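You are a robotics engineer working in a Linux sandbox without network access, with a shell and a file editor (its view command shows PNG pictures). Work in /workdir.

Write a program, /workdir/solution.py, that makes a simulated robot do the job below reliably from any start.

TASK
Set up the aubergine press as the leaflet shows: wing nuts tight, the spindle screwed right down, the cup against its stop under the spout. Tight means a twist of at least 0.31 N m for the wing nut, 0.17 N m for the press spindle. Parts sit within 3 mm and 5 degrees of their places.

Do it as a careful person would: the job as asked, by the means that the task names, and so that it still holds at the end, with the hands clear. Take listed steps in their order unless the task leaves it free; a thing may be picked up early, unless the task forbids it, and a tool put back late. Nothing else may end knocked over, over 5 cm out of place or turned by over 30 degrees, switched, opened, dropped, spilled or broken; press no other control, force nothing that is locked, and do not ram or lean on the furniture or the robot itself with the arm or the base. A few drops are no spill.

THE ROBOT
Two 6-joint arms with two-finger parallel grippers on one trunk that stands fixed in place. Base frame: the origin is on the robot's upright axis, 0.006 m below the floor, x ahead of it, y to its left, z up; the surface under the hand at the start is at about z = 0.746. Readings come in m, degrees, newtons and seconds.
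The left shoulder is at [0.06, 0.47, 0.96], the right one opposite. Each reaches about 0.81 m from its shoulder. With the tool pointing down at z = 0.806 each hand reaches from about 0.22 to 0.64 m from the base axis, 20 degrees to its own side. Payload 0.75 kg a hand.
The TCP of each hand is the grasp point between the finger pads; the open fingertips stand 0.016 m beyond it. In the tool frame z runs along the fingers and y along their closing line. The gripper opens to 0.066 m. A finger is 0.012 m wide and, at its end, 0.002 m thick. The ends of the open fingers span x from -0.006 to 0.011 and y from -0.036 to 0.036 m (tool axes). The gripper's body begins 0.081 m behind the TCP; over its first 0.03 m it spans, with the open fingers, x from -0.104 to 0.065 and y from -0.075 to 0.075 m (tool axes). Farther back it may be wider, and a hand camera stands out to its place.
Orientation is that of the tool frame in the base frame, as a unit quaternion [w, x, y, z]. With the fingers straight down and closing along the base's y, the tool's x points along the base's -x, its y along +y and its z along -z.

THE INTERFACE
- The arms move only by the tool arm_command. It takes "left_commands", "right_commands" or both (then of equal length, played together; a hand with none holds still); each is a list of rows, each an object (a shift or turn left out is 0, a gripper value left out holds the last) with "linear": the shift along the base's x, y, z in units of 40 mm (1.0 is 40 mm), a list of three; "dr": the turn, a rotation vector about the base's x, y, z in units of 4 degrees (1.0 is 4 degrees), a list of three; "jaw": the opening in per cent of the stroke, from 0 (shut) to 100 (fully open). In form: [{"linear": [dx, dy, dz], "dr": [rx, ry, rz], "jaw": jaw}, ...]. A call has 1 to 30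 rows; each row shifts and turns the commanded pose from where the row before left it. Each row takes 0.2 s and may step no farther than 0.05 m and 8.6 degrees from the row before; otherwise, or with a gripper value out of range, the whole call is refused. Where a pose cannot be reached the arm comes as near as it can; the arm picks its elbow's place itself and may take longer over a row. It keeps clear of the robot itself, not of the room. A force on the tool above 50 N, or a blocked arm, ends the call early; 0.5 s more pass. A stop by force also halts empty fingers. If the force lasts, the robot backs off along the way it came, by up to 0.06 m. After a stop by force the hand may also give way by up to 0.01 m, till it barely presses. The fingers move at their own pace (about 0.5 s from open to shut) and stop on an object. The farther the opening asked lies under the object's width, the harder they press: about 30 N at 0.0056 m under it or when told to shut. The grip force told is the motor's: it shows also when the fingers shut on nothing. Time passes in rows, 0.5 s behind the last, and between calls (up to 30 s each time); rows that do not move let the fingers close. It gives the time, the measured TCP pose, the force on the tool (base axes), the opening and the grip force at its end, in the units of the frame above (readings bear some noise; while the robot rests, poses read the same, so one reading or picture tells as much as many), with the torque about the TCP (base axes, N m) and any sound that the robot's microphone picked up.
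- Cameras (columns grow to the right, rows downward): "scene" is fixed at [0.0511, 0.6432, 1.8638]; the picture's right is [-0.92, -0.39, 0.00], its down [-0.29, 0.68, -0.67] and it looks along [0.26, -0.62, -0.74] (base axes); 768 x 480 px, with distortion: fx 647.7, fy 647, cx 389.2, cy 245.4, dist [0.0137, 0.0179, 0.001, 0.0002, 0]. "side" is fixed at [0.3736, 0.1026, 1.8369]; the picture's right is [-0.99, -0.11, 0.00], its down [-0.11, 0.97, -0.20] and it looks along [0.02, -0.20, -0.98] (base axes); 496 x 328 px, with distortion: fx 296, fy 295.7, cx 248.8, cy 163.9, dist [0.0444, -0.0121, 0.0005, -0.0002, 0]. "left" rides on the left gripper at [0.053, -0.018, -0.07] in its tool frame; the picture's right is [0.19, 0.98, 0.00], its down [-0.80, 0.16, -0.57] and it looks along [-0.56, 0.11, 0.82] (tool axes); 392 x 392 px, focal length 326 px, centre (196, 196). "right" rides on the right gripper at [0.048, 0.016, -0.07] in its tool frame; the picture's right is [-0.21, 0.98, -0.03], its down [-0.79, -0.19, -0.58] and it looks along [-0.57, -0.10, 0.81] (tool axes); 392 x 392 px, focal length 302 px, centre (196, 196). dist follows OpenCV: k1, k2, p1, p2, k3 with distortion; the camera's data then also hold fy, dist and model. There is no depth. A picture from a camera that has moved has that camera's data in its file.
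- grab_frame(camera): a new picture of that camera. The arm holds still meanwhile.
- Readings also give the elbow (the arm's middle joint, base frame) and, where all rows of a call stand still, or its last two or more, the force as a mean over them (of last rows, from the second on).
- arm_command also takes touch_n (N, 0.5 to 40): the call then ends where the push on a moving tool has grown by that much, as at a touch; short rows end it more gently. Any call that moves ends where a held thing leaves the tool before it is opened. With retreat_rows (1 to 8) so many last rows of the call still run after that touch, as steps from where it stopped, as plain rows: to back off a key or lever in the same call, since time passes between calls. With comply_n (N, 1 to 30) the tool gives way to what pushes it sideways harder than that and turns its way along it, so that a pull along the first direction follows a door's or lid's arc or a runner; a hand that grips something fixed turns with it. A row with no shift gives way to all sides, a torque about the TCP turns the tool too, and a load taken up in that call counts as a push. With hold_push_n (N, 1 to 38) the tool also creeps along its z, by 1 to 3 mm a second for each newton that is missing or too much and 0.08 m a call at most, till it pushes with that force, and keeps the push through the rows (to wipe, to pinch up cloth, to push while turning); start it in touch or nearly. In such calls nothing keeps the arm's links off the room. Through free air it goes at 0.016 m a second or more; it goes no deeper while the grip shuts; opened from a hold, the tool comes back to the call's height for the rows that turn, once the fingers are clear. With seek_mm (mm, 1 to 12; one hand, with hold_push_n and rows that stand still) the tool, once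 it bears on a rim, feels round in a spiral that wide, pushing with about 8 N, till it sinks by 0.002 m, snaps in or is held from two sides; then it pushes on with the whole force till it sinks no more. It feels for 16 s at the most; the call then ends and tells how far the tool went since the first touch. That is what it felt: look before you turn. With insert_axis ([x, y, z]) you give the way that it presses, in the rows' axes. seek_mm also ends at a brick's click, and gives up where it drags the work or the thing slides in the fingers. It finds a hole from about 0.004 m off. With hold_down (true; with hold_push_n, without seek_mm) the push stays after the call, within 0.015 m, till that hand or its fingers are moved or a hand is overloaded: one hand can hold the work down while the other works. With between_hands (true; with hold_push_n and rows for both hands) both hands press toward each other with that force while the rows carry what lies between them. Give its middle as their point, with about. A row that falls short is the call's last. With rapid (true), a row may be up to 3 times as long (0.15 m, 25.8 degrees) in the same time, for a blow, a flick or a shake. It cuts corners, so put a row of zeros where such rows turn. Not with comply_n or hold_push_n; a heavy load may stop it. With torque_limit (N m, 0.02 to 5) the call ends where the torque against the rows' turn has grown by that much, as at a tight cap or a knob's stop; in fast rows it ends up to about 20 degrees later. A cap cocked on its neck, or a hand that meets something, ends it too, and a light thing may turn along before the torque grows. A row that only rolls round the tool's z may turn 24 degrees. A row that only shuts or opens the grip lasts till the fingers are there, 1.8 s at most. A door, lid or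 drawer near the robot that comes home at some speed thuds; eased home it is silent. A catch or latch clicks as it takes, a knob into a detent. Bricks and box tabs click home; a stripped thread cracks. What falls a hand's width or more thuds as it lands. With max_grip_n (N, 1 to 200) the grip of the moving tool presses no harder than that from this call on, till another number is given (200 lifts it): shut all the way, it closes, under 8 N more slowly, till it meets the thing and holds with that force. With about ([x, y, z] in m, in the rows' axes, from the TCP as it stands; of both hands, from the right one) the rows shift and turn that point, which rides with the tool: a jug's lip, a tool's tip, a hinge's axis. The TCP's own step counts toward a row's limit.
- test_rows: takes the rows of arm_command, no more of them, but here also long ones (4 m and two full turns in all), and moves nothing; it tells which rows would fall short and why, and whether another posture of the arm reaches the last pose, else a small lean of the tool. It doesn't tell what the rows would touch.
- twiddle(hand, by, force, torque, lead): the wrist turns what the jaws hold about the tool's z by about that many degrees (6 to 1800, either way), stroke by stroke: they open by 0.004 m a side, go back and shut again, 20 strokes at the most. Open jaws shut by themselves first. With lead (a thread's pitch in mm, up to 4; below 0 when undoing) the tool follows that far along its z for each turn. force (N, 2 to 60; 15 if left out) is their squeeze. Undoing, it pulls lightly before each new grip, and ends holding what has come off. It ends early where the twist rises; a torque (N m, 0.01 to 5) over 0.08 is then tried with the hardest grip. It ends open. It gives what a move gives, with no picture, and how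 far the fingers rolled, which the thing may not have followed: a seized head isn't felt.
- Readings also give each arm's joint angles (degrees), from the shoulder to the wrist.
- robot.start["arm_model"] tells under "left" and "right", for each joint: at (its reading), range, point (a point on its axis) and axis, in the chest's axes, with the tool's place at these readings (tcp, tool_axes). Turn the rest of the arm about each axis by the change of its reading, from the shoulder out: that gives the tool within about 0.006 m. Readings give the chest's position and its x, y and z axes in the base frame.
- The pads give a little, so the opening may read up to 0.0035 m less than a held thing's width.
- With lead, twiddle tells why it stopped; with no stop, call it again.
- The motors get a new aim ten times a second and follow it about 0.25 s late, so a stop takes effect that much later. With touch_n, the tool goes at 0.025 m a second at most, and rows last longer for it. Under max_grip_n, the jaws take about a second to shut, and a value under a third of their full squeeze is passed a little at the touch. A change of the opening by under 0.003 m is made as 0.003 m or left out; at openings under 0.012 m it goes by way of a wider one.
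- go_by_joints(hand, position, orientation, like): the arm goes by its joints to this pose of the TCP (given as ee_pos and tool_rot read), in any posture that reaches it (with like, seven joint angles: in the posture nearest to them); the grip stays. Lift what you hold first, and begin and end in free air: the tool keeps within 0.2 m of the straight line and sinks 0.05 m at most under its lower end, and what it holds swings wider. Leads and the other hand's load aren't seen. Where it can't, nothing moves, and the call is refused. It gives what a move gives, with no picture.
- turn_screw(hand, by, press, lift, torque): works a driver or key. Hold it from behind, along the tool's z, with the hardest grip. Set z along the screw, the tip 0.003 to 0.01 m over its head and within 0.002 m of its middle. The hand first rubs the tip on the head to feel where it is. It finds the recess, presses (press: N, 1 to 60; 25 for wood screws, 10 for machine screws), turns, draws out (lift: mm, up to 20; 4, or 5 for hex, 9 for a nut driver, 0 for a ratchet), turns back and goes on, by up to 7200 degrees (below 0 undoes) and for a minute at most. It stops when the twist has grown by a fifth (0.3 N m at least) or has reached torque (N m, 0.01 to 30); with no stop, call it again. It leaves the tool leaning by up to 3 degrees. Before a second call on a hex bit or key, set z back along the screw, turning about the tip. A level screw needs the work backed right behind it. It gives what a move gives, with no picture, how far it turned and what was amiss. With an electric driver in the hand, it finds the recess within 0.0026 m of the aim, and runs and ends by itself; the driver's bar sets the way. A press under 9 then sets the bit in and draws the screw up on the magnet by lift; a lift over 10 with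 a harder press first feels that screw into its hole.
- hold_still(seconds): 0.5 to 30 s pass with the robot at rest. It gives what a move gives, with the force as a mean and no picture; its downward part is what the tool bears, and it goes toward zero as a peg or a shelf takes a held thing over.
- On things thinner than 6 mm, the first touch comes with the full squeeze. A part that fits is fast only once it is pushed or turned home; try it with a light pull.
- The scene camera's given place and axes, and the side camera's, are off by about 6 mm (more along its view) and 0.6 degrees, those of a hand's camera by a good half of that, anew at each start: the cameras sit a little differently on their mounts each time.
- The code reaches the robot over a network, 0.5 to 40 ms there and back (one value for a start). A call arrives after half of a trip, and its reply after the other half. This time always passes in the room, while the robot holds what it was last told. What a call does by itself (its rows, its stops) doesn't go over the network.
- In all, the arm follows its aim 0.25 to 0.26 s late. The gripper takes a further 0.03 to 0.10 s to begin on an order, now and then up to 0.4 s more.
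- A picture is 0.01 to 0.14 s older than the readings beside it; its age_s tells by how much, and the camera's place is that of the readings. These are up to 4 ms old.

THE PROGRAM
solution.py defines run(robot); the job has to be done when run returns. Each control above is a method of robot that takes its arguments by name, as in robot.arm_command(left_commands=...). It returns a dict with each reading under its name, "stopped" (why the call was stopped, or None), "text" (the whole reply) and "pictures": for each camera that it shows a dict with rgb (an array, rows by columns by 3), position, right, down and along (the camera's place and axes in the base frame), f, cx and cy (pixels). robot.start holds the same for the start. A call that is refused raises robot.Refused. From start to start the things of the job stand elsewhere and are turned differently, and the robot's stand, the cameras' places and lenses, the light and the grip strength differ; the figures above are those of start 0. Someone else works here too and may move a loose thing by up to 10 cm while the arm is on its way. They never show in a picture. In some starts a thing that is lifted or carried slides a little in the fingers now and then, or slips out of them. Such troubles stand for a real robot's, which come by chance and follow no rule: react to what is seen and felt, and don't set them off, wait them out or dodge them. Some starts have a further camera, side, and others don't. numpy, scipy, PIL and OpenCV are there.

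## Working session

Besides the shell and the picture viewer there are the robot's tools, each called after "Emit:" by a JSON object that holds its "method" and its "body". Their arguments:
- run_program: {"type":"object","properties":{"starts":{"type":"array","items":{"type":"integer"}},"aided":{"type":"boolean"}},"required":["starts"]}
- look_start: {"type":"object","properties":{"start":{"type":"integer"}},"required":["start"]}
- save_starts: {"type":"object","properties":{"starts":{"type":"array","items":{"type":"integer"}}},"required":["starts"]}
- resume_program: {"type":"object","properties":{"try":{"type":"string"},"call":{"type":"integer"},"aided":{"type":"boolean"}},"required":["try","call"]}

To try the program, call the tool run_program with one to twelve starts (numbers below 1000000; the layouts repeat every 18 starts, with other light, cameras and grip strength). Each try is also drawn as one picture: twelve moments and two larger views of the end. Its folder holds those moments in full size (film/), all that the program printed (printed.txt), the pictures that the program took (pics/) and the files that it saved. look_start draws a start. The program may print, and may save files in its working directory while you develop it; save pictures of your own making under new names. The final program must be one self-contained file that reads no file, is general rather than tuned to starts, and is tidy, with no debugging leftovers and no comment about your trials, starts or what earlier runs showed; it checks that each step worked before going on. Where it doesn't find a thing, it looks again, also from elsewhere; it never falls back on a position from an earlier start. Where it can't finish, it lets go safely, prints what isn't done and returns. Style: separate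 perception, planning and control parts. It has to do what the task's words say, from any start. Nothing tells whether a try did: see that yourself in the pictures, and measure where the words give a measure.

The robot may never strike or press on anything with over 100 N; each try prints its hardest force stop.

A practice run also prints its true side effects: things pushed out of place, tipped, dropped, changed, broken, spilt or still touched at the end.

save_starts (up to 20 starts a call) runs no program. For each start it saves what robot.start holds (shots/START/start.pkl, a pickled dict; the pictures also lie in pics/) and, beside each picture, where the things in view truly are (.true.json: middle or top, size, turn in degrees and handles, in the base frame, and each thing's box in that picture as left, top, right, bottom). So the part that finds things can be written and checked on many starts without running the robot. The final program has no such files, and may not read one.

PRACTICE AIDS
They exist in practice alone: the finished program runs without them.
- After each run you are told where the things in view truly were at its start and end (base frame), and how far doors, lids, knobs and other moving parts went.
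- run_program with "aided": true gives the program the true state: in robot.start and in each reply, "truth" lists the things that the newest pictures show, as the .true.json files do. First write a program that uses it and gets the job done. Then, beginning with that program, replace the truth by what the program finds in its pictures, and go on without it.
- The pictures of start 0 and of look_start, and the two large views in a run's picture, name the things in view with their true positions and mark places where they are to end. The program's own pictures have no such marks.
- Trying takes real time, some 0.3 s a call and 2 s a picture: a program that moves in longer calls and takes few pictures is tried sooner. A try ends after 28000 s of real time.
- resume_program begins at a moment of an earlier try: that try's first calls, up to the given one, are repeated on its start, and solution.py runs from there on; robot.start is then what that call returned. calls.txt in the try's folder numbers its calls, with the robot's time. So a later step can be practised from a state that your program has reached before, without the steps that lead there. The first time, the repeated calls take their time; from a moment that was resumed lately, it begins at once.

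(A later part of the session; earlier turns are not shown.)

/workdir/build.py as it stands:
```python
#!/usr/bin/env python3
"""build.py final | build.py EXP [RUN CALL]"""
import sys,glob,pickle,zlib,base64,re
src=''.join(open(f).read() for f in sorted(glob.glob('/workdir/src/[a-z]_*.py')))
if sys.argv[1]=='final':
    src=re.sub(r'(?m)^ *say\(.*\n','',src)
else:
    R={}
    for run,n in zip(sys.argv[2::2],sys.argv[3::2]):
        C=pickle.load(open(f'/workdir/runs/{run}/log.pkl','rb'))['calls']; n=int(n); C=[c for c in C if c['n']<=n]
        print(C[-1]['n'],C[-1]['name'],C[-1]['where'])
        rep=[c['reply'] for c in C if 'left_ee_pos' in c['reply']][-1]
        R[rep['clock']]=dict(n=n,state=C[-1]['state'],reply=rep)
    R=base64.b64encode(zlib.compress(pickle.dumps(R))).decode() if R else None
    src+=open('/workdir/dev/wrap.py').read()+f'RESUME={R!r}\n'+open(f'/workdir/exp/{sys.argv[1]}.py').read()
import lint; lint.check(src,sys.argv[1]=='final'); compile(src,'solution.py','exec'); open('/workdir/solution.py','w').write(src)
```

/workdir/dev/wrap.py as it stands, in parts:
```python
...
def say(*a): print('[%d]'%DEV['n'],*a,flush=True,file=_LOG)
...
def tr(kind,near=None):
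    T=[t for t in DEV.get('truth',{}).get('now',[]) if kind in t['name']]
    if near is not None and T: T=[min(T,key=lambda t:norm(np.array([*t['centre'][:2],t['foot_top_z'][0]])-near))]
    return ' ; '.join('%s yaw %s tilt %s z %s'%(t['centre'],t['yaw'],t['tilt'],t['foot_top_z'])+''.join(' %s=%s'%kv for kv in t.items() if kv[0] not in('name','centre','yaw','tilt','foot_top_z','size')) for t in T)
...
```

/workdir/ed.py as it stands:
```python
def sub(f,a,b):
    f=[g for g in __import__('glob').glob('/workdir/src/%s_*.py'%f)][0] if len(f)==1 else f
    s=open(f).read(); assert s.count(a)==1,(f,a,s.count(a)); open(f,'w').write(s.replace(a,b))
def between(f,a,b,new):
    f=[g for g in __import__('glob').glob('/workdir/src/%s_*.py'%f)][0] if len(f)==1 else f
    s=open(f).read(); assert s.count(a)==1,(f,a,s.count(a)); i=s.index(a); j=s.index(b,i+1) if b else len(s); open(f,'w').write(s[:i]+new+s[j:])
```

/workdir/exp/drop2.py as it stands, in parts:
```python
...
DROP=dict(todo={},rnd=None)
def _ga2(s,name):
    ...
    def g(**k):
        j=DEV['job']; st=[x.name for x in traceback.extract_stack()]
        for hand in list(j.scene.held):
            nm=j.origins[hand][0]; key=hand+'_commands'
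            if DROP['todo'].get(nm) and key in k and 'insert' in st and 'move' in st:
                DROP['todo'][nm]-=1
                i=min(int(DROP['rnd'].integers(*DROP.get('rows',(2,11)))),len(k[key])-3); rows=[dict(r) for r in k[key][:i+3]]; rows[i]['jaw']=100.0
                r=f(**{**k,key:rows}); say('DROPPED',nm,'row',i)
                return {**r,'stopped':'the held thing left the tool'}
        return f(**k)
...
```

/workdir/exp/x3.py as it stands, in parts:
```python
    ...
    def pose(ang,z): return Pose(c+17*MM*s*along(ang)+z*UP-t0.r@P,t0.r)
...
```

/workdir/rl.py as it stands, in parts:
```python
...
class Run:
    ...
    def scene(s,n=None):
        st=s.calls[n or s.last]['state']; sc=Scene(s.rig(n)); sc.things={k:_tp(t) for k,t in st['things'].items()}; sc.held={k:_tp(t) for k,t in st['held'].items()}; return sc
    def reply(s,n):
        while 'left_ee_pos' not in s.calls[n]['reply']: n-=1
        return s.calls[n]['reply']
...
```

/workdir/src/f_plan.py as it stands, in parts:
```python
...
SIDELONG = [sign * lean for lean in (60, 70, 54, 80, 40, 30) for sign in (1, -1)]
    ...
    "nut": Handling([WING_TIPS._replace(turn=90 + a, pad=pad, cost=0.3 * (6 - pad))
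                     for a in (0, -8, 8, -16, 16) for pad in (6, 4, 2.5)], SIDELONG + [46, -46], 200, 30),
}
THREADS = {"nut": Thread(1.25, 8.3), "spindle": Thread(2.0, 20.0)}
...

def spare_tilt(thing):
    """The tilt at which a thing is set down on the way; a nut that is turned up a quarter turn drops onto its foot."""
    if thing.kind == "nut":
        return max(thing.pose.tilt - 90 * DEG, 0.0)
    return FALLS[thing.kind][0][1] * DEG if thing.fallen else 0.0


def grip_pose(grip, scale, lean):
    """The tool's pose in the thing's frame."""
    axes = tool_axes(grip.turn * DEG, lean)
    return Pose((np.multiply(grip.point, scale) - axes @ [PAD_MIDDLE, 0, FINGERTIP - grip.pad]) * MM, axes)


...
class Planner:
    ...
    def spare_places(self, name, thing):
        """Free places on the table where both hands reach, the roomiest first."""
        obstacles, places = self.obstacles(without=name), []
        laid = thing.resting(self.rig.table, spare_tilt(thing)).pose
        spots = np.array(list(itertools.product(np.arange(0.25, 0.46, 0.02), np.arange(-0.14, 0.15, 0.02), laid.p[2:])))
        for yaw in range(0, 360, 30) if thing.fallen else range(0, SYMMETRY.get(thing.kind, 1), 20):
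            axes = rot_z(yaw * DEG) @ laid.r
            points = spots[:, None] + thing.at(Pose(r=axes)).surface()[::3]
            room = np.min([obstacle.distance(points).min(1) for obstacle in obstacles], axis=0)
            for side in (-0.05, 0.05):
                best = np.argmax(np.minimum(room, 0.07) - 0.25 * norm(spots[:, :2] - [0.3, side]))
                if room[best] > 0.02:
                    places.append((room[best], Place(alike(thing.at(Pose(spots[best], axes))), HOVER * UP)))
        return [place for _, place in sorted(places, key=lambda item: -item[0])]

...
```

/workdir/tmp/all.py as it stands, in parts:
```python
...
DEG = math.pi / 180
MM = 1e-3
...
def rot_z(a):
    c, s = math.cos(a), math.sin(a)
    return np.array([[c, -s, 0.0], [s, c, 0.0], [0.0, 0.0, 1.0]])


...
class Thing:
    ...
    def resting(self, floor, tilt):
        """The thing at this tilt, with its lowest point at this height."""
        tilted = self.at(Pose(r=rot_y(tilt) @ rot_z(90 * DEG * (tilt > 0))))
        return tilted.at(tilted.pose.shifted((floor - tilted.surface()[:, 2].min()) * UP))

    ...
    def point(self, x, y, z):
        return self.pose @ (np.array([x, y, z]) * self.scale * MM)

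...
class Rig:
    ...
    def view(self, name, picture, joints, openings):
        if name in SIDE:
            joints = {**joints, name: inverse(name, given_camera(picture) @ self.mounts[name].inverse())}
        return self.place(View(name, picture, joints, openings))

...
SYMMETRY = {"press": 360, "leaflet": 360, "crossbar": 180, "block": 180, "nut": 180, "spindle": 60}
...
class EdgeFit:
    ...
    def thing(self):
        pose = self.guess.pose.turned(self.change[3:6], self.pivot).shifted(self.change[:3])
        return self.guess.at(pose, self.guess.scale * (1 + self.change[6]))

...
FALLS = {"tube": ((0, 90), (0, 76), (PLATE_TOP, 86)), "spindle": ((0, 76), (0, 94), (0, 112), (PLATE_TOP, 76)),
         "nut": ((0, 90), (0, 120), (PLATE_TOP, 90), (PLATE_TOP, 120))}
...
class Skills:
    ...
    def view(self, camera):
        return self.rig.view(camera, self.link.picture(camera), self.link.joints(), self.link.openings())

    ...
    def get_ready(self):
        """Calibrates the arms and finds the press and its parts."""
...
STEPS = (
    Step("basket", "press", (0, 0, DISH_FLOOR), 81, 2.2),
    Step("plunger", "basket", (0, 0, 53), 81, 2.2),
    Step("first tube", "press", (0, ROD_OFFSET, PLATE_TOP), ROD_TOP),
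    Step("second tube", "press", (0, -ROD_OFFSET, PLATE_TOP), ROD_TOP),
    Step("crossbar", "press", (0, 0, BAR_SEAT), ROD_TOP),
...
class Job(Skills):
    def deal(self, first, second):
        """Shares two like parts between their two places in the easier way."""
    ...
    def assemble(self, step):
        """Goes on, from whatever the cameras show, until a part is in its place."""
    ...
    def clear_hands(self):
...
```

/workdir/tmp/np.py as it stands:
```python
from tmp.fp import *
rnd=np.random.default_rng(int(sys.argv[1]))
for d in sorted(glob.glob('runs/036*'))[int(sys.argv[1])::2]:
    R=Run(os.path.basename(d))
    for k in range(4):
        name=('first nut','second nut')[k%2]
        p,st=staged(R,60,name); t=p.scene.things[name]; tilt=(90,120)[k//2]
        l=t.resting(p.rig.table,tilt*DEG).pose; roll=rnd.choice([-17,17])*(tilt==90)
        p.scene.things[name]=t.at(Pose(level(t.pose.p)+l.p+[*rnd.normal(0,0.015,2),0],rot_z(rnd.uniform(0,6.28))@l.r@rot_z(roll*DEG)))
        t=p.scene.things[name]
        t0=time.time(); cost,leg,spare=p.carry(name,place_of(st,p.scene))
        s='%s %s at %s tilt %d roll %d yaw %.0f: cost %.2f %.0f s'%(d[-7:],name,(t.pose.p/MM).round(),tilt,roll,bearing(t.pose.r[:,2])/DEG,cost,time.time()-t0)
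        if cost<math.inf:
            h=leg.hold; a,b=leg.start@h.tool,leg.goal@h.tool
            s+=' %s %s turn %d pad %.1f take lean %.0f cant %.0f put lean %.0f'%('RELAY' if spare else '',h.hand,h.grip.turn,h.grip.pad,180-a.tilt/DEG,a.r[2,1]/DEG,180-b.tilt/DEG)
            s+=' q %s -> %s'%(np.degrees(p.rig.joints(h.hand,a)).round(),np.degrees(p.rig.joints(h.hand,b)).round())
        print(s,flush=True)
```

```bash
cd /workdir && cat > tmp/e.py <<'EOF'
from ed import *
between('f', "def spare_tilt(", "def grip_pose(", '''def spare_rests(thing):
    """The tilts and yaws at which a thing may be set down on its way."""
    if not thing.fallen:
        return [(0.0, yaw * DEG) for yaw in range(0, SYMMETRY.get(thing.kind, 1), 20)]
    if thing.kind == "nut":  # turned up by a quarter turn, it settles on its foot
        tilts = thing.pose.tilt, max(thing.pose.tilt - 90 * DEG, 0.0)
    else:
        tilts = [FALLS[thing.kind][0][1] * DEG]
    return [(tilt, yaw * DEG) for tilt in tilts for yaw in range(0, 360, 30)]


''')
sub('f', """        laid = thing.resting(self.rig.table, spare_tilt(thing)).pose
        spots = np.array(list(itertools.product(np.arange(0.25, 0.46, 0.02), np.arange(-0.14, 0.15, 0.02), laid.p[2:])))
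        for yaw in range(0, 360, 30) if thing.fallen else range(0, SYMMETRY.get(thing.kind, 1), 20):
            axes = rot_z(yaw * DEG) @ laid.r
""", """        grid = np.array(list(itertools.product(np.arange(0.25, 0.46, 0.02), np.arange(-0.14, 0.15, 0.02), [0.0])))
        for tilt, yaw in spare_rests(thing):
            laid = thing.resting(self.rig.table, tilt).pose
            spots, axes = grid + laid.p, rot_z(yaw) @ laid.r
""")
sub('f', """                     for a in (0, -8, 8, -16, 16) for pad in (6, 4, 2.5)], SIDELONG + [46, -46], 200, 30),
""", """                     for a in (0, -8, 8, -16, 16) for pad in (6, 3.5)],
                    SIDELONG + [sign * lean for lean in (46, 105, 125, 145) for sign in (1, -1)], 200, 30),
""")
EOF
PYTHONPATH=. python3 tmp/e.py; grep -n "def between" -A12 ed.py; sed -n '/^def spare_rests/,/^def opening_for/p' src/f_plan.py
(./py tmp/np.py 0 > tmp/o0 2>&1 &  ./py tmp/np.py 1 > tmp/o1 2>&1; wait); cat tmp/o0 tmp/o1 | cut -c1-150
```

```text
4:def between(f,a,b,new):
5-    f=[g for g in __import__('glob').glob('/workdir/src/%s_*.py'%f)][0] if len(f)==1 else f
6-    s=open(f).read(); assert s.count(a)==1,(f,a,s.count(a)); i=s.index(a); j=s.index(b,i+1) if b else len(s); open(f,'w').write(s[:i]+new+s[j:])
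def spare_rests(thing):
    """The tilts and yaws at which a thing may be set down on its way."""
    if not thing.fallen:
        return [(0.0, yaw * DEG) for yaw in range(0, SYMMETRY.get(thing.kind, 1), 20)]
    if thing.kind == "nut":  # turned up by a quarter turn, it settles on its foot
        tilts = thing.pose.tilt, max(thing.pose.tilt - 90 * DEG, 0.0)
    else:
        tilts = [FALLS[thing.kind][0][1] * DEG]
    return [(tilt, yaw * DEG) for tilt in tilts for yaw in range(0, 360, 30)]


def grip_pose(grip, scale, lean):
    """The tool's pose in the thing's frame."""
    axes = tool_axes(grip.turn * DEG, lean)
    return Pose((np.multiply(grip.point, scale) - axes @ [PAD_MIDDLE, 0, FINGERTIP - grip.pad]) * MM, axes)


def opening_for(grip):
start27 first nut at [454. 188. 757.] tilt 90 roll 17 yaw 6: cost 1.60 38 s  left turn 74 pad 6.0 take lean 10 cant 1 put lean 80 q [31. 48. 72. 11. 6
start27 second nut at [424. 139. 757.] tilt 90 roll 17 yaw -142: cost 1.55 37 s  right turn 74 pad 6.0 take lean 50 cant -1 put lean 40 q [ 67.  63.  
start27 first nut at [445. 160. 761.] tilt 120 roll 0 yaw -66: cost inf 40 s
start27 second nut at [433.  99. 761.] tilt 120 roll 0 yaw 12: cost 3.44 39 s RELAY left turn 90 pad 6.0 take lean 15 cant -0 put lean 15 q [38. 57. 5
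start30 first nut at [622. 295. 749.] tilt 90 roll 17 yaw -165: cost 1.03 3 s  left turn 74 pad 6.0 take lean 10 cant -1 put lean 80 q [20. 54. 62. -8
start30 second nut at [500. 345. 749.] tilt 90 roll 17 yaw 10: cost 4.21 33 s RELAY left turn 82 pad 6.0 take lean 22 cant 9 put lean 21 q [16. 56. 62
start30 first nut at [623. 308. 753.] tilt 120 roll 0 yaw -139: cost 2.56 37 s  left turn 90 pad 6.0 take lean 40 cant -0 put lean 80 q [ 31.  55.  72
start30 second nut at [495. 318. 753.] tilt 120 roll 0 yaw -7: cost 3.42 39 s RELAY left turn 90 pad 6.0 take lean 15 cant -0 put lean 15 q [19. 51. 7
start32 first nut at [571. 186. 741.] tilt 90 roll -17 yaw 140: cost 0.57 3 s  left turn 106 pad 6.0 take lean 20 cant 1 put lean 70 q [ 26.  48.  78.
start32 second nut at [373. 251. 741.] tilt 90 roll 17 yaw -171: cost 5.34 36 s RELAY left turn 82 pad 6.0 take lean 31 cant -9 put lean 31 q [  46.  
start32 first nut at [558. 199. 745.] tilt 120 roll 0 yaw -24: cost 3.62 40 s RELAY left turn 90 pad 6.0 take lean 5 cant -0 put lean 5 q [27. 59. 53.
start32 second nut at [397. 224. 745.] tilt 120 roll 0 yaw 116: cost 2.96 39 s RELAY left turn 90 pad 6.0 take lean 40 cant -0 put lean 50 q [ 21.  32
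start36 first nut at [510. 165. 755.] tilt 90 roll 17 yaw -40: cost 5.07 36 s RELAY left turn 82 pad 6.0 take lean 17 cant 9 put lean 17 q [ 37.  46. 
start36 second nut at [669. 106. 755.] tilt 90 roll 17 yaw 30: cost inf 36 s
start36 first nut at [504. 143. 760.] tilt 120 roll 0 yaw -45: cost 3.60 39 s RELAY left turn 90 pad 6.0 take lean 5 cant -0 put lean 5 q [36. 54. 62.
start36 second nut at [657.  57. 760.] tilt 120 roll 0 yaw 54: cost inf 39 s
start29 first nut at [547. 268. 756.] tilt 90 roll -17 yaw -19: cost 5.51 37 s RELAY left turn 98 pad 6.0 take lean 17 cant -9 put lean 17 q [19. 42. 
start29 second nut at [440. 338. 756.] tilt 90 roll 17 yaw -62: cost 4.06 36 s RELAY left turn 74 pad 6.0 take lean 50 cant -1 put lean 40 q [ 32.  59
start29 first nut at [540. 268. 760.] tilt 120 roll 0 yaw -89: cost 2.04 39 s  left turn 98 pad 6.0 take lean 41 cant -7 put lean 80 q [ 38.  63.  52.
start29 second nut at [435. 320. 760.] tilt 120 roll 0 yaw -76: cost 2.95 38 s RELAY left turn 90 pad 6.0 take lean 40 cant -0 put lean 50 q [ 36.  51
start31 first nut at [499. 295. 757.] tilt 90 roll -17 yaw 145: cost 0.79 3 s  left turn 106 pad 6.0 take lean 10 cant 1 put lean 80 q [ 21.  32. 104.
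start31 second nut at [422. 277. 757.] tilt 90 roll -17 yaw -90: cost 1.50 35 s  left turn 106 pad 6.0 take lean 30 cant -1 put lean 60 q [ 41.  43.  
start31 first nut at [509. 309. 761.] tilt 120 roll 0 yaw -14: cost 3.61 39 s RELAY left turn 90 pad 6.0 take lean 15 cant -0 put lean 15 q [19. 52. 6
start31 second nut at [406. 278. 761.] tilt 120 roll 0 yaw 100: cost 2.78 41 s RELAY left turn 90 pad 6.0 take lean 40 cant -0 put lean 50 q [  8.  30
start33 first nut at [646. 257. 742.] tilt 90 roll 17 yaw -136: cost 1.97 36 s  left turn 82 pad 6.0 take lean 22 cant 9 put lean 70 q [ 26.  60.  54.
start33 second nut at [448. 238. 742.] tilt 90 roll -17 yaw -30: cost 4.42 35 s RELAY left turn 98 pad 6.0 take lean 22 cant -9 put lean 21 q [27. 55.
start33 first nut at [635. 200. 746.] tilt 120 roll 0 yaw 22: cost 6.61 39 s RELAY left turn 82 pad 6.0 take lean 26 cant -7 put lean 26 q [ 29.  64. 
start33 second nut at [455. 189. 746.] tilt 120 roll 0 yaw -147: cost 2.92 38 s RELAY left turn 90 pad 6.0 take lean 40 cant -0 put lean 50 q [ 53.  4
start37 first nut at [522. 390. 757.] tilt 90 roll 17 yaw -176: cost 0.71 2 s  left turn 74 pad 6.0 take lean 10 cant -1 put lean 80 q [ 11.  33. 103.
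start37 second nut at [416. 362. 757.] tilt 90 roll -17 yaw -65: cost 0.97 3 s  left turn 106 pad 6.0 take lean 36 cant -1 put lean 54 q [ 29.  45.  8
start37 first nut at [541. 379. 761.] tilt 120 roll 0 yaw -71: cost 1.42 2 s  left turn 90 pad 6.0 take lean 40 cant 0 put lean 80 q [ 23.  65.  48. -
start37 second nut at [408. 383. 761.] tilt 120 roll 0 yaw -52: cost 3.20 40 s RELAY left turn 90 pad 6.0 take lean 50 cant 0 put lean 40 q [ 26.  54.
```

```bash
cd /workdir && sed '/^def experiment/,$d' exp/drop2.py | sed "s/if DROP\['todo'\].get(nm) and key in k/if j.origins[hand][1].tilt>0.4: DROP['todo'][nm]=0\n            if DROP['todo'].get(nm) and key in k/" > exp/drop4.py && cat >> exp/drop4.py <<'EOF'
def experiment(j):
    DROP['rnd']=np.random.default_rng(int(j.link.reply['pictures']['scene']['rgb'].sum())); DROP['rows']=(5,13)
    try:
        j.get_ready(); j.tighten=lambda step: None
        DROP['todo']={'first nut':3,'second nut':3}
        j.deal(STEPS[5],STEPS[6])
        for step in (STEPS[5],STEPS[6]):
            say("=====", step.name, "clock %.0f" % j.link.reply["clock"])
            j.assemble(step); j.scene.loose.remove(step.name); print(step.name,'ok')
        print('DONE')
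    finally:
        j.clear_hands()
        j.view('scene'); say('clock %.0f'%j.link.reply['clock'])
_find=Skills.find
def _find2(s,name):
    s.view('scene'); say('FIND',name,tr('nut'))
    _find(s,name); t=s.scene.things[name]; say('FOUND',t.point(0,0,11.2)/MM,'tilt %.0f'%(t.pose.tilt/DEG))
Skills.find=_find2
EOF
head -20 exp/drop4.py; python3 build.py drop4
```

```text
_ga=_Robot.__getattr__
DROP=dict(todo={},rnd=None)
def _ga2(s,name):
    f=_ga(s,name)
    if name!='arm_command': return f
    def g(**k):
        j=DEV['job']; st=[x.name for x in traceback.extract_stack()]
        for hand in list(j.scene.held):
            nm=j.origins[hand][0]; key=hand+'_commands'
            if j.origins[hand][1].tilt>0.4: DROP['todo'][nm]=0
            if DROP['todo'].get(nm) and key in k and 'insert' in st and 'move' in st:
                DROP['todo'][nm]-=1
                i=min(int(DROP['rnd'].integers(*DROP.get('rows',(2,11)))),len(k[key])-3); rows=[dict(r) for r in k[key][:i+3]]; rows[i]['jaw']=100.0
                r=f(**{**k,key:rows}); say('DROPPED',nm,'row',i)
                return {**r,'stopped':'the held thing left the tool'}
        return f(**k)
    return g
_Robot.__getattr__=_ga2
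def experiment(j):
    DROP['rnd']=np.random.default_rng(int(j.link.reply['pictures']['scene']['rgb'].sum())); DROP['rows']=(5,13)
ATTR? {'_replace', 'detectAndCompute', 'pt'}
```

Emit:
{"method": "run_program", "body": {"starts": [0,1,2,3,4,5,6,7], "aided": true}}

```text
start 0: the program ran to its end; ended at 345 s after 153 calls; force stops 0; side effects: none; picture: runs/038_start0/film.png
truly, at the start (base frame, m): press basket middle [0.42, 0.106, 0.787], turned -104.0 degrees; wooden plunger middle [0.544, 0.041, 0.769], turned -104.0 degrees; spacer tube middle [0.493, -0.374, 0.858], turned -11.0 degrees; spacer tube middle [0.516, -0.437, 0.858], turned 5.0 degrees; crossbar middle [0.285, -0.41, 0.756], turned -109.0 degrees; drip cup middle [0.663, 0.167, 0.767], turned -133.0 degrees; wing nut middle [0.497, 0.165, 0.758], turned -104.0 degrees; wing nut middle [0.646, 0.079, 0.758], turned -132.0 degrees; press spindle middle [0.585, -0.49, 0.8], turned -133.0 degrees
truly, at the end (base frame, m): press basket middle [0.42, 0.106, 0.787], turned -104.0 degrees; wooden plunger middle [0.544, 0.041, 0.769], turned -104.0 degrees; spacer tube middle [0.493, -0.374, 0.858], turned -11.0 degrees; spacer tube middle [0.516, -0.437, 0.858], turned 5.0 degrees; crossbar middle [0.285, -0.41, 0.756], turned -109.0 degrees; drip cup middle [0.663, 0.167, 0.767], turned -133.0 degrees; wing nut middle [0.497, 0.165, 0.758], turned -104.0 degrees; wing nut middle [0.573, -0.03, 0.755], turned -160.0 degrees; press spindle middle [0.585, -0.49, 0.8], turned -133.0 degrees; peg block middle [0.542, -0.447, 0.774], turned -46.0 degrees
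FAILED 153 Trouble('no hand can carry the first nut from where it lies') assemble>assemble>bring

start 1: the program ran to its end; ended at 2527 s after 1215 calls; force stops 0; side effects: press nut was dropped, not set down; picture: runs/038_start1/film.png
truly, at the start (base frame, m): press basket middle [0.434, 0.27, 0.787], turned -88.0 degrees; wooden plunger middle [0.599, 0.257, 0.771], turned -132.0 degrees; spacer tube middle [0.595, -0.256, 0.854], turned -71.0 degrees; spacer tube middle [0.608, -0.285, 0.854], turned -45.0 degrees; crossbar middle [0.411, -0.335, 0.758], turned -99.0 degrees; drip cup middle [0.698, 0.388, 0.768], turned -85.0 degrees; wing nut middle [0.534, 0.389, 0.76], turned -93.0 degrees; wing nut middle [0.414, 0.369, 0.76], turned -86.0 degrees; press spindle middle [0.558, -0.359, 0.799], turned -144.0 degrees
truly, at the end (base frame, m): press basket middle [0.434, 0.27, 0.787], turned -88.0 degrees; wooden plunger middle [0.599, 0.257, 0.771], turned -132.0 degrees; spacer tube middle [0.595, -0.256, 0.854], turned -71.0 degrees; spacer tube middle [0.608, -0.285, 0.854], turned -45.0 degrees; crossbar middle [0.411, -0.335, 0.758], turned -99.0 degrees; drip cup middle [0.698, 0.388, 0.768], turned -85.0 degrees; wing nut middle [0.551, 0.367, 0.757], turned -108.0 degrees; wing nut middle [0.414, 0.369, 0.76], turned -86.0 degrees; press spindle middle [0.558, -0.359, 0.799], turned -144.0 degrees
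FAILED 1215 Trouble('the first nut could not be brought to its place') assemble

start 2: the program ran to its end; ended at 2998 s after 1381 calls; force stops 4, the hardest at 61 N; side effects: none; picture: runs/038_start2/film.png
truly, at the start (base frame, m): press basket middle [0.447, 0.251, 0.782], turned -106.0 degrees; wooden plunger middle [0.553, 0.268, 0.765], turned -73.0 degrees; spacer tube middle [0.591, -0.214, 0.853], turned 52.0 degrees; spacer tube middle [0.579, -0.283, 0.853], turned -96.0 degrees; crossbar middle [0.357, -0.278, 0.751], turned -111.0 degrees; drip cup middle [0.67, 0.247, 0.762], turned -57.0 degrees; wing nut middle [0.428, 0.354, 0.753], turned -96.0 degrees; wing nut middle [0.528, 0.385, 0.753], turned -51.0 degrees; press spindle middle [0.569, -0.331, 0.795], turned -172.0 degrees
truly, at the end (base frame, m): press basket middle [0.447, 0.251, 0.782], turned -106.0 degrees; wooden plunger middle [0.553, 0.268, 0.765], turned -73.0 degrees; spacer tube middle [0.591, -0.214, 0.853], turned 52.0 degrees; spacer tube middle [0.579, -0.283, 0.853], turned -96.0 degrees; crossbar middle [0.357, -0.278, 0.751], turned -111.0 degrees; drip cup middle [0.67, 0.247, 0.762], turned -57.0 degrees; wing nut middle [0.415, 0.343, 0.75], turned -69.0 degrees; wing nut middle [0.528, 0.385, 0.753], turned -51.0 degrees; press spindle middle [0.569, -0.331, 0.795], turned -172.0 degrees
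FAILED 1381 Trouble('the first nut could not be brought to its place') assemble

start 3: the program ran to its end; ended at 334 s after 154 calls; force stops 0; side effects: none; picture: runs/038_start3/film.png
truly, at the start (base frame, m): press basket middle [0.425, 0.126, 0.773], turned -99.0 degrees; wooden plunger middle [0.556, 0.109, 0.756], turned -90.0 degrees; spacer tube middle [0.541, -0.276, 0.844], turned 108.0 degrees; spacer tube middle [0.549, -0.353, 0.844], turned 123.0 degrees; crossbar middle [0.331, -0.251, 0.742], turned -83.0 degrees; drip cup middle [0.682, 0.294, 0.753], turned -100.0 degrees; wing nut middle [0.59, 0.233, 0.744], turned -103.0 degrees; wing nut middle [0.476, 0.308, 0.744], turned -123.0 degrees; press spindle middle [0.558, -0.405, 0.786], turned 75.0 degrees
truly, at the end (base frame, m): press basket middle [0.425, 0.126, 0.773], turned -99.0 degrees; wooden plunger middle [0.556, 0.109, 0.756], turned -90.0 degrees; spacer tube middle [0.541, -0.276, 0.844], turned 108.0 degrees; spacer tube middle [0.549, -0.353, 0.844], turned 123.0 degrees; crossbar middle [0.331, -0.251, 0.742], turned -83.0 degrees; drip cup middle [0.682, 0.294, 0.753], turned -100.0 degrees; wing nut middle [0.59, 0.233, 0.744], turned -103.0 degrees; wing nut middle [0.456, 0.322, 0.742], turned -154.0 degrees; press spindle middle [0.558, -0.405, 0.786], turned 75.0 degrees
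FAILED 154 Trouble('no hand can carry the first nut from where it lies') assemble>assemble>bring

start 4: the program ran to its end; ended at 894 s after 453 calls; force stops 0; side effects: none; picture: runs/038_start4/film.png
truly, at the start (base frame, m): press basket middle [0.452, 0.128, 0.782], turned -129.0 degrees; wooden plunger middle [0.673, 0.119, 0.765], turned -112.0 degrees; spacer tube middle [0.623, -0.339, 0.852], turned 167.0 degrees; spacer tube middle [0.606, -0.385, 0.852], turned 152.0 degrees; crossbar middle [0.416, -0.405, 0.751], turned -81.0 degrees; drip cup middle [0.72, 0.218, 0.762], turned -99.0 degrees; wing nut middle [0.48, 0.241, 0.753], turned -101.0 degrees; wing nut middle [0.574, 0.221, 0.753], turned -95.0 degrees; press spindle middle [0.604, -0.487, 0.795], turned -155.0 degrees
truly, at the end (base frame, m): press basket middle [0.452, 0.128, 0.782], turned -129.0 degrees; wooden plunger middle [0.673, 0.119, 0.765], turned -112.0 degrees; spacer tube middle [0.623, -0.339, 0.852], turned 167.0 degrees; spacer tube middle [0.606, -0.385, 0.852], turned 152.0 degrees; crossbar middle [0.416, -0.405, 0.751], turned -81.0 degrees; drip cup middle [0.72, 0.218, 0.762], turned -99.0 degrees; wing nut middle [0.563, -0.192, 0.946], turned 136.0 degrees; wing nut middle [0.591, -0.014, 0.946], turned 8.0 degrees; press spindle middle [0.604, -0.487, 0.795], turned -155.0 degrees
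first nut ok
second nut ok
DONE

start 5: the program ran to its end; ended at 966 s after 477 calls; force stops 0; side effects: none; picture: runs/038_start5/film.png
truly, at the start (base frame, m): press basket middle [0.474, 0.186, 0.787], turned -65.0 degrees; wooden plunger middle [0.655, 0.185, 0.77], turned -62.0 degrees; spacer tube middle [0.572, -0.28, 0.858], turned -155.0 degrees; spacer tube middle [0.544, -0.331, 0.858], turned 28.0 degrees; crossbar middle [0.336, -0.294, 0.756], turned -81.0 degrees; drip cup middle [0.71, 0.32, 0.767], turned -113.0 degrees; wing nut middle [0.601, 0.371, 0.758], turned -87.0 degrees; wing nut middle [0.527, 0.32, 0.758], turned -106.0 degrees; press spindle middle [0.541, -0.409, 0.8], turned -80.0 degrees; peg block middle [0.561, -0.352, 0.774], turned -110.0 degrees
truly, at the end (base frame, m): press basket middle [0.474, 0.186, 0.787], turned -65.0 degrees; wooden plunger middle [0.655, 0.185, 0.77], turned -62.0 degrees; spacer tube middle [0.572, -0.28, 0.858], turned -155.0 degrees; spacer tube middle [0.544, -0.331, 0.858], turned 28.0 degrees; crossbar middle [0.336, -0.294, 0.756], turned -81.0 degrees; drip cup middle [0.71, 0.32, 0.767], turned -113.0 degrees; wing nut middle [0.558, 0.055, 0.954], turned 62.0 degrees; wing nut middle [0.545, -0.126, 0.954], turned 163.0 degrees; press spindle middle [0.541, -0.409, 0.8], turned -80.0 degrees
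first nut ok
second nut ok
DONE

start 6: the program ran to its end; ended at 825 s after 413 calls; force stops 0; side effects: none; picture: runs/038_start6/film.png
truly, at the start (base frame, m): press basket middle [0.398, 0.177, 0.777], turned -146.0 degrees; wooden plunger middle [0.671, 0.168, 0.76], turned -79.0 degrees; spacer tube middle [0.596, -0.232, 0.848], turned 1.0 degrees; spacer tube middle [0.639, -0.277, 0.848], turned -175.0 degrees; crossbar middle [0.428, -0.278, 0.746], turned -69.0 degrees; drip cup middle [0.582, 0.397, 0.757], turned -83.0 degrees; wing nut middle [0.556, 0.262, 0.748], turned -59.0 degrees; wing nut middle [0.456, 0.291, 0.748], turned -136.0 degrees; press spindle middle [0.641, -0.373, 0.79], turned 40.0 degrees; peg block middle [0.629, -0.313, 0.764], turned -78.0 degrees
truly, at the end (base frame, m): press basket middle [0.398, 0.177, 0.777], turned -146.0 degrees; wooden plunger middle [0.671, 0.168, 0.76], turned -79.0 degrees; spacer tube middle [0.596, -0.232, 0.848], turned 1.0 degrees; spacer tube middle [0.639, -0.277, 0.848], turned -175.0 degrees; crossbar middle [0.428, -0.278, 0.746], turned -69.0 degrees; drip cup middle [0.582, 0.397, 0.757], turned -83.0 degrees; wing nut middle [0.558, -0.104, 0.946], turned 167.0 degrees; wing nut middle [0.557, 0.078, 0.946], turned -88.0 degrees; press spindle middle [0.641, -0.373, 0.79], turned 40.0 degrees
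first nut ok
second nut ok
DONE

start 7: the program ran to its end; ended at 441 s after 201 calls; force stops 0; side effects: press nut was dropped, not set down; picture: runs/038_start7/film.png
truly, at the start (base frame, m): press basket middle [0.477, 0.168, 0.78], turned -95.0 degrees; wooden plunger middle [0.692, 0.196, 0.764], turned -136.0 degrees; spacer tube middle [0.604, -0.284, 0.845], turned -152.0 degrees; spacer tube middle [0.584, -0.33, 0.845], turned -114.0 degrees; crossbar middle [0.404, -0.312, 0.751], turned -105.0 degrees; drip cup middle [0.591, 0.082, 0.762], turned -86.0 degrees; wing nut middle [0.467, 0.257, 0.754], turned -140.0 degrees; wing nut middle [0.616, 0.209, 0.754], turned -113.0 degrees; press spindle middle [0.563, -0.411, 0.792], turned 61.0 degrees; peg block middle [0.584, -0.36, 0.768], turned -112.0 degrees
truly, at the end (base frame, m): press basket middle [0.478, 0.168, 0.78], turned -95.0 degrees; wooden plunger middle [0.692, 0.196, 0.764], turned -136.0 degrees; spacer tube middle [0.604, -0.284, 0.845], turned -152.0 degrees; spacer tube middle [0.584, -0.33, 0.845], turned -114.0 degrees; crossbar middle [0.404, -0.312, 0.751], turned -105.0 degrees; drip cup middle [0.591, 0.082, 0.762], turned -86.0 degrees; wing nut middle [0.484, 0.139, 0.799], turned -2.0 degrees; wing nut middle [0.616, 0.209, 0.754], turned -113.0 degrees; press spindle middle [0.563, -0.411, 0.792], turned 61.0 degrees
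FAILED 201 Trouble('no hand can carry the first nut from where it lies') assemble>assemble>bring
```

```bash
cd /workdir && for s in 0 1 2 3 4 5 6 7; do echo "## $s"; grep "DROPPED\|FIND\|FOUND\|LEG\|MISHAP\|REACH\|opening\|CHECK\|engage\|SOUND" runs/038_start$s/say.txt | grep -v "MISHAP.*held thing left the tool$" | sed 's/  */ /g' | cut -c1-210 | head -28; done
```

```text
## 0
[61] LEG first nut left 4.22 relay lean 40 cant 0 ((0, 0, 14.5), 105)
[74] opening 44.2 for 46.0
[77] DROPPED first nut row 11
[85] FIND first nut [0.497, 0.165, 0.758] yaw -104.0 tilt 0 z [0.746, 0.769] ; [0.573, -0.03, 0.755] yaw -160.0 tilt 90 z [0.74, 0.77]
[152] FOUND [573.48 -33.23 753.3 ] tilt 88
[152] MISHAP no hand can carry the first nut from where it lies
[152] MISHAP no hand can carry the first nut from where it lies
[152] MISHAP no hand can carry the first nut from where it lies
[152] MISHAP no hand can carry the first nut from where it lies
## 1
[60] LEG first nut left 0.38 lean 28 cant 0 ((0, 0, 8.5), 0)
[73] opening 16.0 for 16.9
[76] SOUND heard: thud experiment>assemble>bring>insert>move>persist><lambda>>travel>follow>g
[76] DROPPED first nut row 8
[84] FIND first nut [0.541, 0.388, 0.76] yaw -92.0 tilt 0 z [0.749, 0.771] ; [0.414, 0.369, 0.76] yaw -86.0 tilt 0 z [0.749, 0.771]
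[93] FOUND [542.23 387.99 759.18] tilt 0
[93] LEG first nut left 0.38 lean 28 cant 0 ((0, 0, 8.5), 0)
[105] opening 16.0 for 16.9
[108] SOUND heard: thud experiment>assemble>bring>insert>move>persist><lambda>>travel>follow>g
[108] DROPPED first nut row 12
[116] FIND first nut [0.571, 0.359, 0.76] yaw -112.0 tilt 0 z [0.749, 0.771] ; [0.414, 0.369, 0.76] yaw -86.0 tilt 0 z [0.749, 0.771]
[125] FOUND [572.23 359.41 759.23] tilt 0
[125] LEG first nut left 0.34 lean 28 cant 0 ((0, 0, 8.5), 0)
[137] opening 16.0 for 16.9
[140] SOUND heard: thud experiment>assemble>bring>insert>move>persist><lambda>>travel>follow>g
[140] DROPPED first nut row 6
[148] FIND first nut [0.551, 0.367, 0.757] yaw -108.0 tilt 119 z [0.744, 0.769] ; [0.414, 0.369, 0.76] yaw -86.0 tilt 0 z [0.749, 0.771]
[214] FOUND [553.05 367.02 755.72] tilt 117
[214] LEG first nut left 2.34 lean 70 cant 0 ((0, 0, 14.5), 106)
[237] REACH failed [-1.88 -0.14 -8.75]
[241] FIND first nut [0.551, 0.367, 0.757] yaw -108.0 tilt 119 z [0.744, 0.769] ; [0.414, 0.369, 0.76] yaw -86.0 tilt 0 z [0.749, 0.771]
[307] FOUND [553.29 367.11 755.64] tilt 117
[307] LEG first nut left 2.32 lean 70 cant 0 ((0, 0, 14.5), 106)
[330] REACH failed [-2.46 0.03 -8.9 ]
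[334] FIND first nut [0.551, 0.367, 0.757] yaw -108.0 tilt 119 z [0.744, 0.769] ; [0.414, 0.369, 0.76] yaw -86.0 tilt 0 z [0.749, 0.771]
[400] FOUND [552.94 366.91 755.55] tilt 117
[400] LEG first nut left 2.29 lean 70 cant 0 ((0, 0, 14.5), 106)
[423] REACH failed [-2.61 -1.06 -8.9 ]
## 2
[62] LEG first nut left 0.53 lean 34 cant 0 ((0, 0, 8.5), 0)
[75] opening 17.0 for 17.9
[78] SOUND heard: thud experiment>assemble>bring>insert>move>persist><lambda>>travel>follow>g
[78] DROPPED first nut row 11
[86] FIND first nut [0.415, 0.343, 0.75] yaw -69.0 tilt 119 z [0.736, 0.763] ; [0.528, 0.385, 0.753] yaw -51.0 tilt 0 z [0.742, 0.765]
[154] FOUND [415.5 342.92 749.64] tilt 120
[154] LEG first nut left 2.10 lean 80 cant 0 ((0, 0, 14.5), 98)
[178] REACH failed [-3.25 1.56 -8.06]
[182] FIND first nut [0.415, 0.343, 0.75] yaw -69.0 tilt 119 z [0.736, 0.763] ; [0.528, 0.385, 0.753] yaw -51.0 tilt 0 z [0.742, 0.765]
[248] FOUND [415.61 342.94 749.72] tilt 120
[248] LEG first nut left 2.08 lean 80 cant 0 ((0, 0, 14.5), 98)
[272] REACH failed [-2.67 1.7 -6.99]
[276] FIND first nut [0.415, 0.343, 0.75] yaw -69.0 tilt 119 z [0.736, 0.763] ; [0.528, 0.385, 0.753] yaw -51.0 tilt 0 z [0.742, 0.765]
[342] FOUND [415.5 342.97 750.08] tilt 121
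[342] LEG first nut left 1.89 lean 80 cant 0 ((0, 0, 14.5), 98)
[366] REACH failed [-4.98 2.63 -6.25]
[370] FIND first nut [0.415, 0.343, 0.75] yaw -69.0 tilt 119 z [0.736, 0.763] ; [0.528, 0.385, 0.753] yaw -51.0 tilt 0 z [0.742, 0.765]
[436] FOUND [415.71 343.25 749.24] tilt 120
[436] LEG first nut left 2.13 lean 80 cant 0 ((0, 0, 14.5), 98)
[460] REACH failed [-2.4 1.18 -6.75]
[464] FIND first nut [0.415, 0.343, 0.75] yaw -69.0 tilt 119 z [0.736, 0.763] ; [0.528, 0.385, 0.753] yaw -51.0 tilt 0 z [0.742, 0.765]
[530] FOUND [415.49 342.94 749.83] tilt 120
[530] LEG first nut left 1.95 lean 80 cant 0 ((0, 0, 14.5), 98)
[554] REACH failed [-3.27 0.61 -6.57]
[558] FIND first nut [0.415, 0.343, 0.75] yaw -69.0 tilt 119 z [0.736, 0.763] ; [0.528, 0.385, 0.753] yaw -51.0 tilt 0 z [0.742, 0.765]
[624] FOUND [415.68 342.98 749.68] tilt 120
[624] LEG first nut left 1.99 lean 80 cant 0 ((0, 0, 14.5), 98)
[647] REACH failed [-3.58 0.95 -6.81]
## 3
[61] LEG first nut left 0.80 lean 46 cant 0 ((0, 0, 8.5), 0)
[76] opening 17.0 for 17.9
[79] DROPPED first nut row 5
[87] FIND first nut [0.59, 0.233, 0.744] yaw -103.0 tilt 0 z [0.733, 0.756] ; [0.456, 0.322, 0.742] yaw -154.0 tilt 90 z [0.726, 0.757]
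[153] FOUND [ 300.56 -179.04 744.11] tilt 0
[153] MISHAP no hand can carry the first nut from where it lies
[153] MISHAP no hand can carry the first nut from where it lies
[153] MISHAP no hand can carry the first nut from where it lies
[153] MISHAP no hand can carry the first nut from where it lies
## 4
[61] LEG first nut left 1.99 lean 46 cant 0 ((0, 0, 8.5), 0)
[73] opening 17.0 for 17.9
[76] SOUND heard: thud experiment>assemble>bring>insert>move>persist><lambda>>travel>follow>g
[76] DROPPED first nut row 8
[84] FIND first nut [0.48, 0.241, 0.753] yaw -101.0 tilt 0 z [0.742, 0.765] ; [0.597, 0.12, 0.753] yaw -79.0 tilt 0 z [0.742, 0.765]
[93] FOUND [597.51 118.83 752.09] tilt 0
[93] LEG first nut left 2.00 lean 46 cant 0 ((0, 0, 8.5), 0)
[106] opening 17.0 for 17.9
[109] SOUND heard: thud experiment>assemble>bring>insert>move>persist><lambda>>travel>follow>g
[109] DROPPED first nut row 9
[117] FIND first nut [0.48, 0.241, 0.753] yaw -101.0 tilt 0 z [0.742, 0.765] ; [0.596, 0.088, 0.753] yaw -74.0 tilt 0 z [0.742, 0.765]
[127] FOUND [596.84 86.24 752.04] tilt 0
[127] LEG first nut left 1.77 relay lean 28 cant 0 ((0, 0, 8.5), 14)
[141] opening 16.3 for 17.9
[144] SOUND heard: thud experiment>assemble>bring>insert>move>persist><lambda>>travel>follow>g
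[144] DROPPED first nut row 5
[152] FIND first nut [0.48, 0.241, 0.753] yaw -101.0 tilt 0 z [0.742, 0.765] ; [0.599, 0.087, 0.753] yaw -74.0 tilt 0 z [0.742, 0.765]
[162] FOUND [600.22 85.91 752. ] tilt 0
[162] LEG first nut left 1.76 relay lean 28 cant 0 ((0, 0, 8.5), 14)
[175] opening 16.3 for 17.9
[205] LEG first nut right 0.90 lean 46 cant 0 ((0, 0, 8.5), 0)
[220] opening 17.0 for 17.9
[244] engage -35 risen 0.6 [0.591, -0.014, 0.946] yaw 8.0 tilt 0 z [0.935, 0.958] 0.0166
[255] CHECK first nut [-0.02 -0.13 -1.36] tilt 0.9 [0.591, -0.014, 0.946] yaw 8.0 tilt 0 z [0.935, 0.958]
[255] LEG second nut left 0.17 relay lean 15 cant 0 ((0, 0, 8.5), 0)
[270] opening 17.0 for 17.9
[273] SOUND heard: thud experiment>assemble>bring>insert>move>persist><lambda>>travel>follow>g
[273] DROPPED second nut row 7
## 5
[61] LEG first nut left 0.54 lean 40 cant 0 ((0, 0, 8.5), 0)
[74] opening 17.0 for 17.9
[77] DROPPED first nut row 5
[85] FIND first nut [0.577, 0.321, 0.755] yaw -101.0 tilt 119 z [0.741, 0.768] ; [0.527, 0.32, 0.758] yaw -106.0 tilt 0 z [0.747, 0.77]
[152] FOUND [579.89 321.4 753.72] tilt 116
[152] LEG first nut left 1.48 relay lean 105 cant 116 ((0, 0, 14.5), 90)
[168] opening 44.6 for 45.8
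[196] LEG first nut left 0.62 lean 70 cant 0 ((0, 0, 14.5), 90)
[219] opening 44.6 for 45.8
[248] engage -45 risen 0.3 [0.558, 0.055, 0.954] yaw 62.0 tilt 0 z [0.942, 0.965] 0.0446
[260] CHECK first nut [-0.37 -0.02 0.06] tilt 0.3 [0.558, 0.055, 0.954] yaw 62.0 tilt 0 z [0.942, 0.965]
[260] LEG second nut left 0.17 relay lean 15 cant 0 ((0, 0, 8.5), 0)
[275] opening 17.0 for 17.9
[278] SOUND heard: thud experiment>assemble>bring>insert>move>persist><lambda>>travel>follow>g
[278] DROPPED second nut row 7
[286] FIND second nut [0.558, 0.055, 0.954] yaw 62.0 tilt 0 z [0.942, 0.965] ; [0.526, 0.308, 0.758] yaw -105.0 tilt 0 z [0.747, 0.77]
[295] FOUND [528.95 308.35 758.09] tilt 0
[295] LEG second nut left 0.16 relay lean 15 cant 0 ((0, 0, 8.5), 0)
[307] opening 17.0 for 17.9
[310] SOUND heard: thud experiment>assemble>bring>insert>move>persist><lambda>>travel>follow>g
[310] DROPPED second nut row 9
[318] FIND second nut [0.558, 0.055, 0.954] yaw 62.0 tilt 0 z [0.942, 0.965] ; [0.519, 0.255, 0.758] yaw -102.0 tilt 0 z [0.747, 0.77]
[327] FOUND [521.75 256.21 758.18] tilt 0
[327] LEG second nut left 0.13 relay lean 15 cant 0 ((0, 0, 8.5), 0)
[334] FIND second nut [0.558, 0.055, 0.954] yaw 62.0 tilt 0 z [0.942, 0.965] ; [0.561, 0.216, 0.758] yaw -100.0 tilt 0 z [0.747, 0.77]
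[343] FOUND [563.84 216.88 758.28] tilt 0
[343] LEG second nut left 0.27 relay lean 22 cant 0 ((0, 0, 8.5), 0)
[358] opening 17.0 for 17.9
## 6
[61] LEG first nut left 0.56 lean 34 cant 0 ((0, 0, 8.5), 0)
[73] opening 17.2 for 18.0
[76] DROPPED first nut row 5
[84] FIND first nut [0.556, 0.262, 0.748] yaw -59.0 tilt 0 z [0.737, 0.76] ; [0.473, 0.247, 0.748] yaw -124.0 tilt 0 z [0.737, 0.76]
[93] FOUND [471.6 246.74 748.96] tilt 0
[93] LEG first nut left 0.51 lean 34 cant 0 ((0, 0, 8.5), 0)
[107] opening 17.2 for 18.0
[110] SOUND heard: thud experiment>assemble>bring>insert>move>persist><lambda>>travel>follow>g
[110] DROPPED first nut row 6
[118] FIND first nut [0.556, 0.262, 0.748] yaw -59.0 tilt 0 z [0.737, 0.76] ; [0.495, 0.193, 0.748] yaw -110.0 tilt 0 z [0.737, 0.76]
[127] FOUND [493.31 192.12 748.9 ] tilt 0
[127] LEG first nut left 0.46 lean 34 cant 0 ((0, 0, 8.5), 0)
[141] opening 17.2 for 18.0
[144] DROPPED first nut row 5
[152] FIND first nut [0.556, 0.262, 0.748] yaw -59.0 tilt 0 z [0.737, 0.76] ; [0.499, 0.188, 0.748] yaw -108.0 tilt 0 z [0.737, 0.76]
[161] FOUND [497.38 187.34 748.71] tilt 0
[161] LEG first nut left 0.45 lean 34 cant 0 ((0, 0, 8.5), 0)
[174] opening 17.2 for 18.0
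[200] engage -50 risen 0.4 [0.557, 0.078, 0.946] yaw -88.0 tilt 0 z [0.934, 0.957] 0.0172
[211] CHECK first nut [ 0.05 -0.22 0.75] tilt 0.6 [0.557, 0.078, 0.946] yaw -88.0 tilt 0 z [0.934, 0.957]
[211] LEG second nut left 0.04 relay lean 15 cant 0 ((0, 0, 8.5), 0)
[225] opening 17.2 for 18.0
[228] SOUND heard: thud experiment>assemble>bring>insert>move>persist><lambda>>travel>follow>g
[228] DROPPED second nut row 11
[236] FIND second nut [0.533, 0.273, 0.748] yaw -60.0 tilt 0 z [0.737, 0.76] ; [0.557, 0.078, 0.946] yaw -88.0 tilt 0 z [0.934, 0.957]
[246] FOUND [531.93 272.28 749.02] tilt 0
[246] LEG second nut left 0.04 relay lean 15 cant 0 ((0, 0, 8.5), 0)
[257] opening 17.2 for 18.0
## 7
[61] LEG first nut left 0.86 lean 46 cant 0 ((0, 0, 8.5), 0)
[73] opening 15.6 for 16.4
[76] SOUND heard: thud experiment>assemble>bring>insert>move>persist><lambda>>travel>follow>g
[76] DROPPED first nut row 7
[84] FIND first nut [0.473, 0.255, 0.754] yaw -138.0 tilt 0 z [0.743, 0.764] ; [0.616, 0.209, 0.754] yaw -113.0 tilt 0 z [0.743, 0.764]
[93] FOUND [473.86 255.57 752.6 ] tilt 0
[93] LEG first nut left 0.86 lean 46 cant 0 ((0, 0, 8.5), 0)
[107] opening 15.6 for 16.4
[110] SOUND heard: thud experiment>assemble>bring>insert>move>persist><lambda>>travel>follow>g
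[110] DROPPED first nut row 12
[118] FIND first nut [0.484, 0.139, 0.799] yaw -2.0 tilt 90 z [0.785, 0.813] ; [0.616, 0.209, 0.754] yaw -113.0 tilt 0 z [0.743, 0.764]
[184] MISHAP the first nut is not to be found
[185] FIND first nut [0.484, 0.139, 0.799] yaw -2.0 tilt 90 z [0.785, 0.813] ; [0.616, 0.209, 0.754] yaw -113.0 tilt 0 z [0.743, 0.764]
[195] FOUND [501.7 128.24 752.54] tilt 0
[195] MISHAP no hand can carry the first nut from where it lies
[198] MISHAP no hand can carry the first nut from where it lies
```

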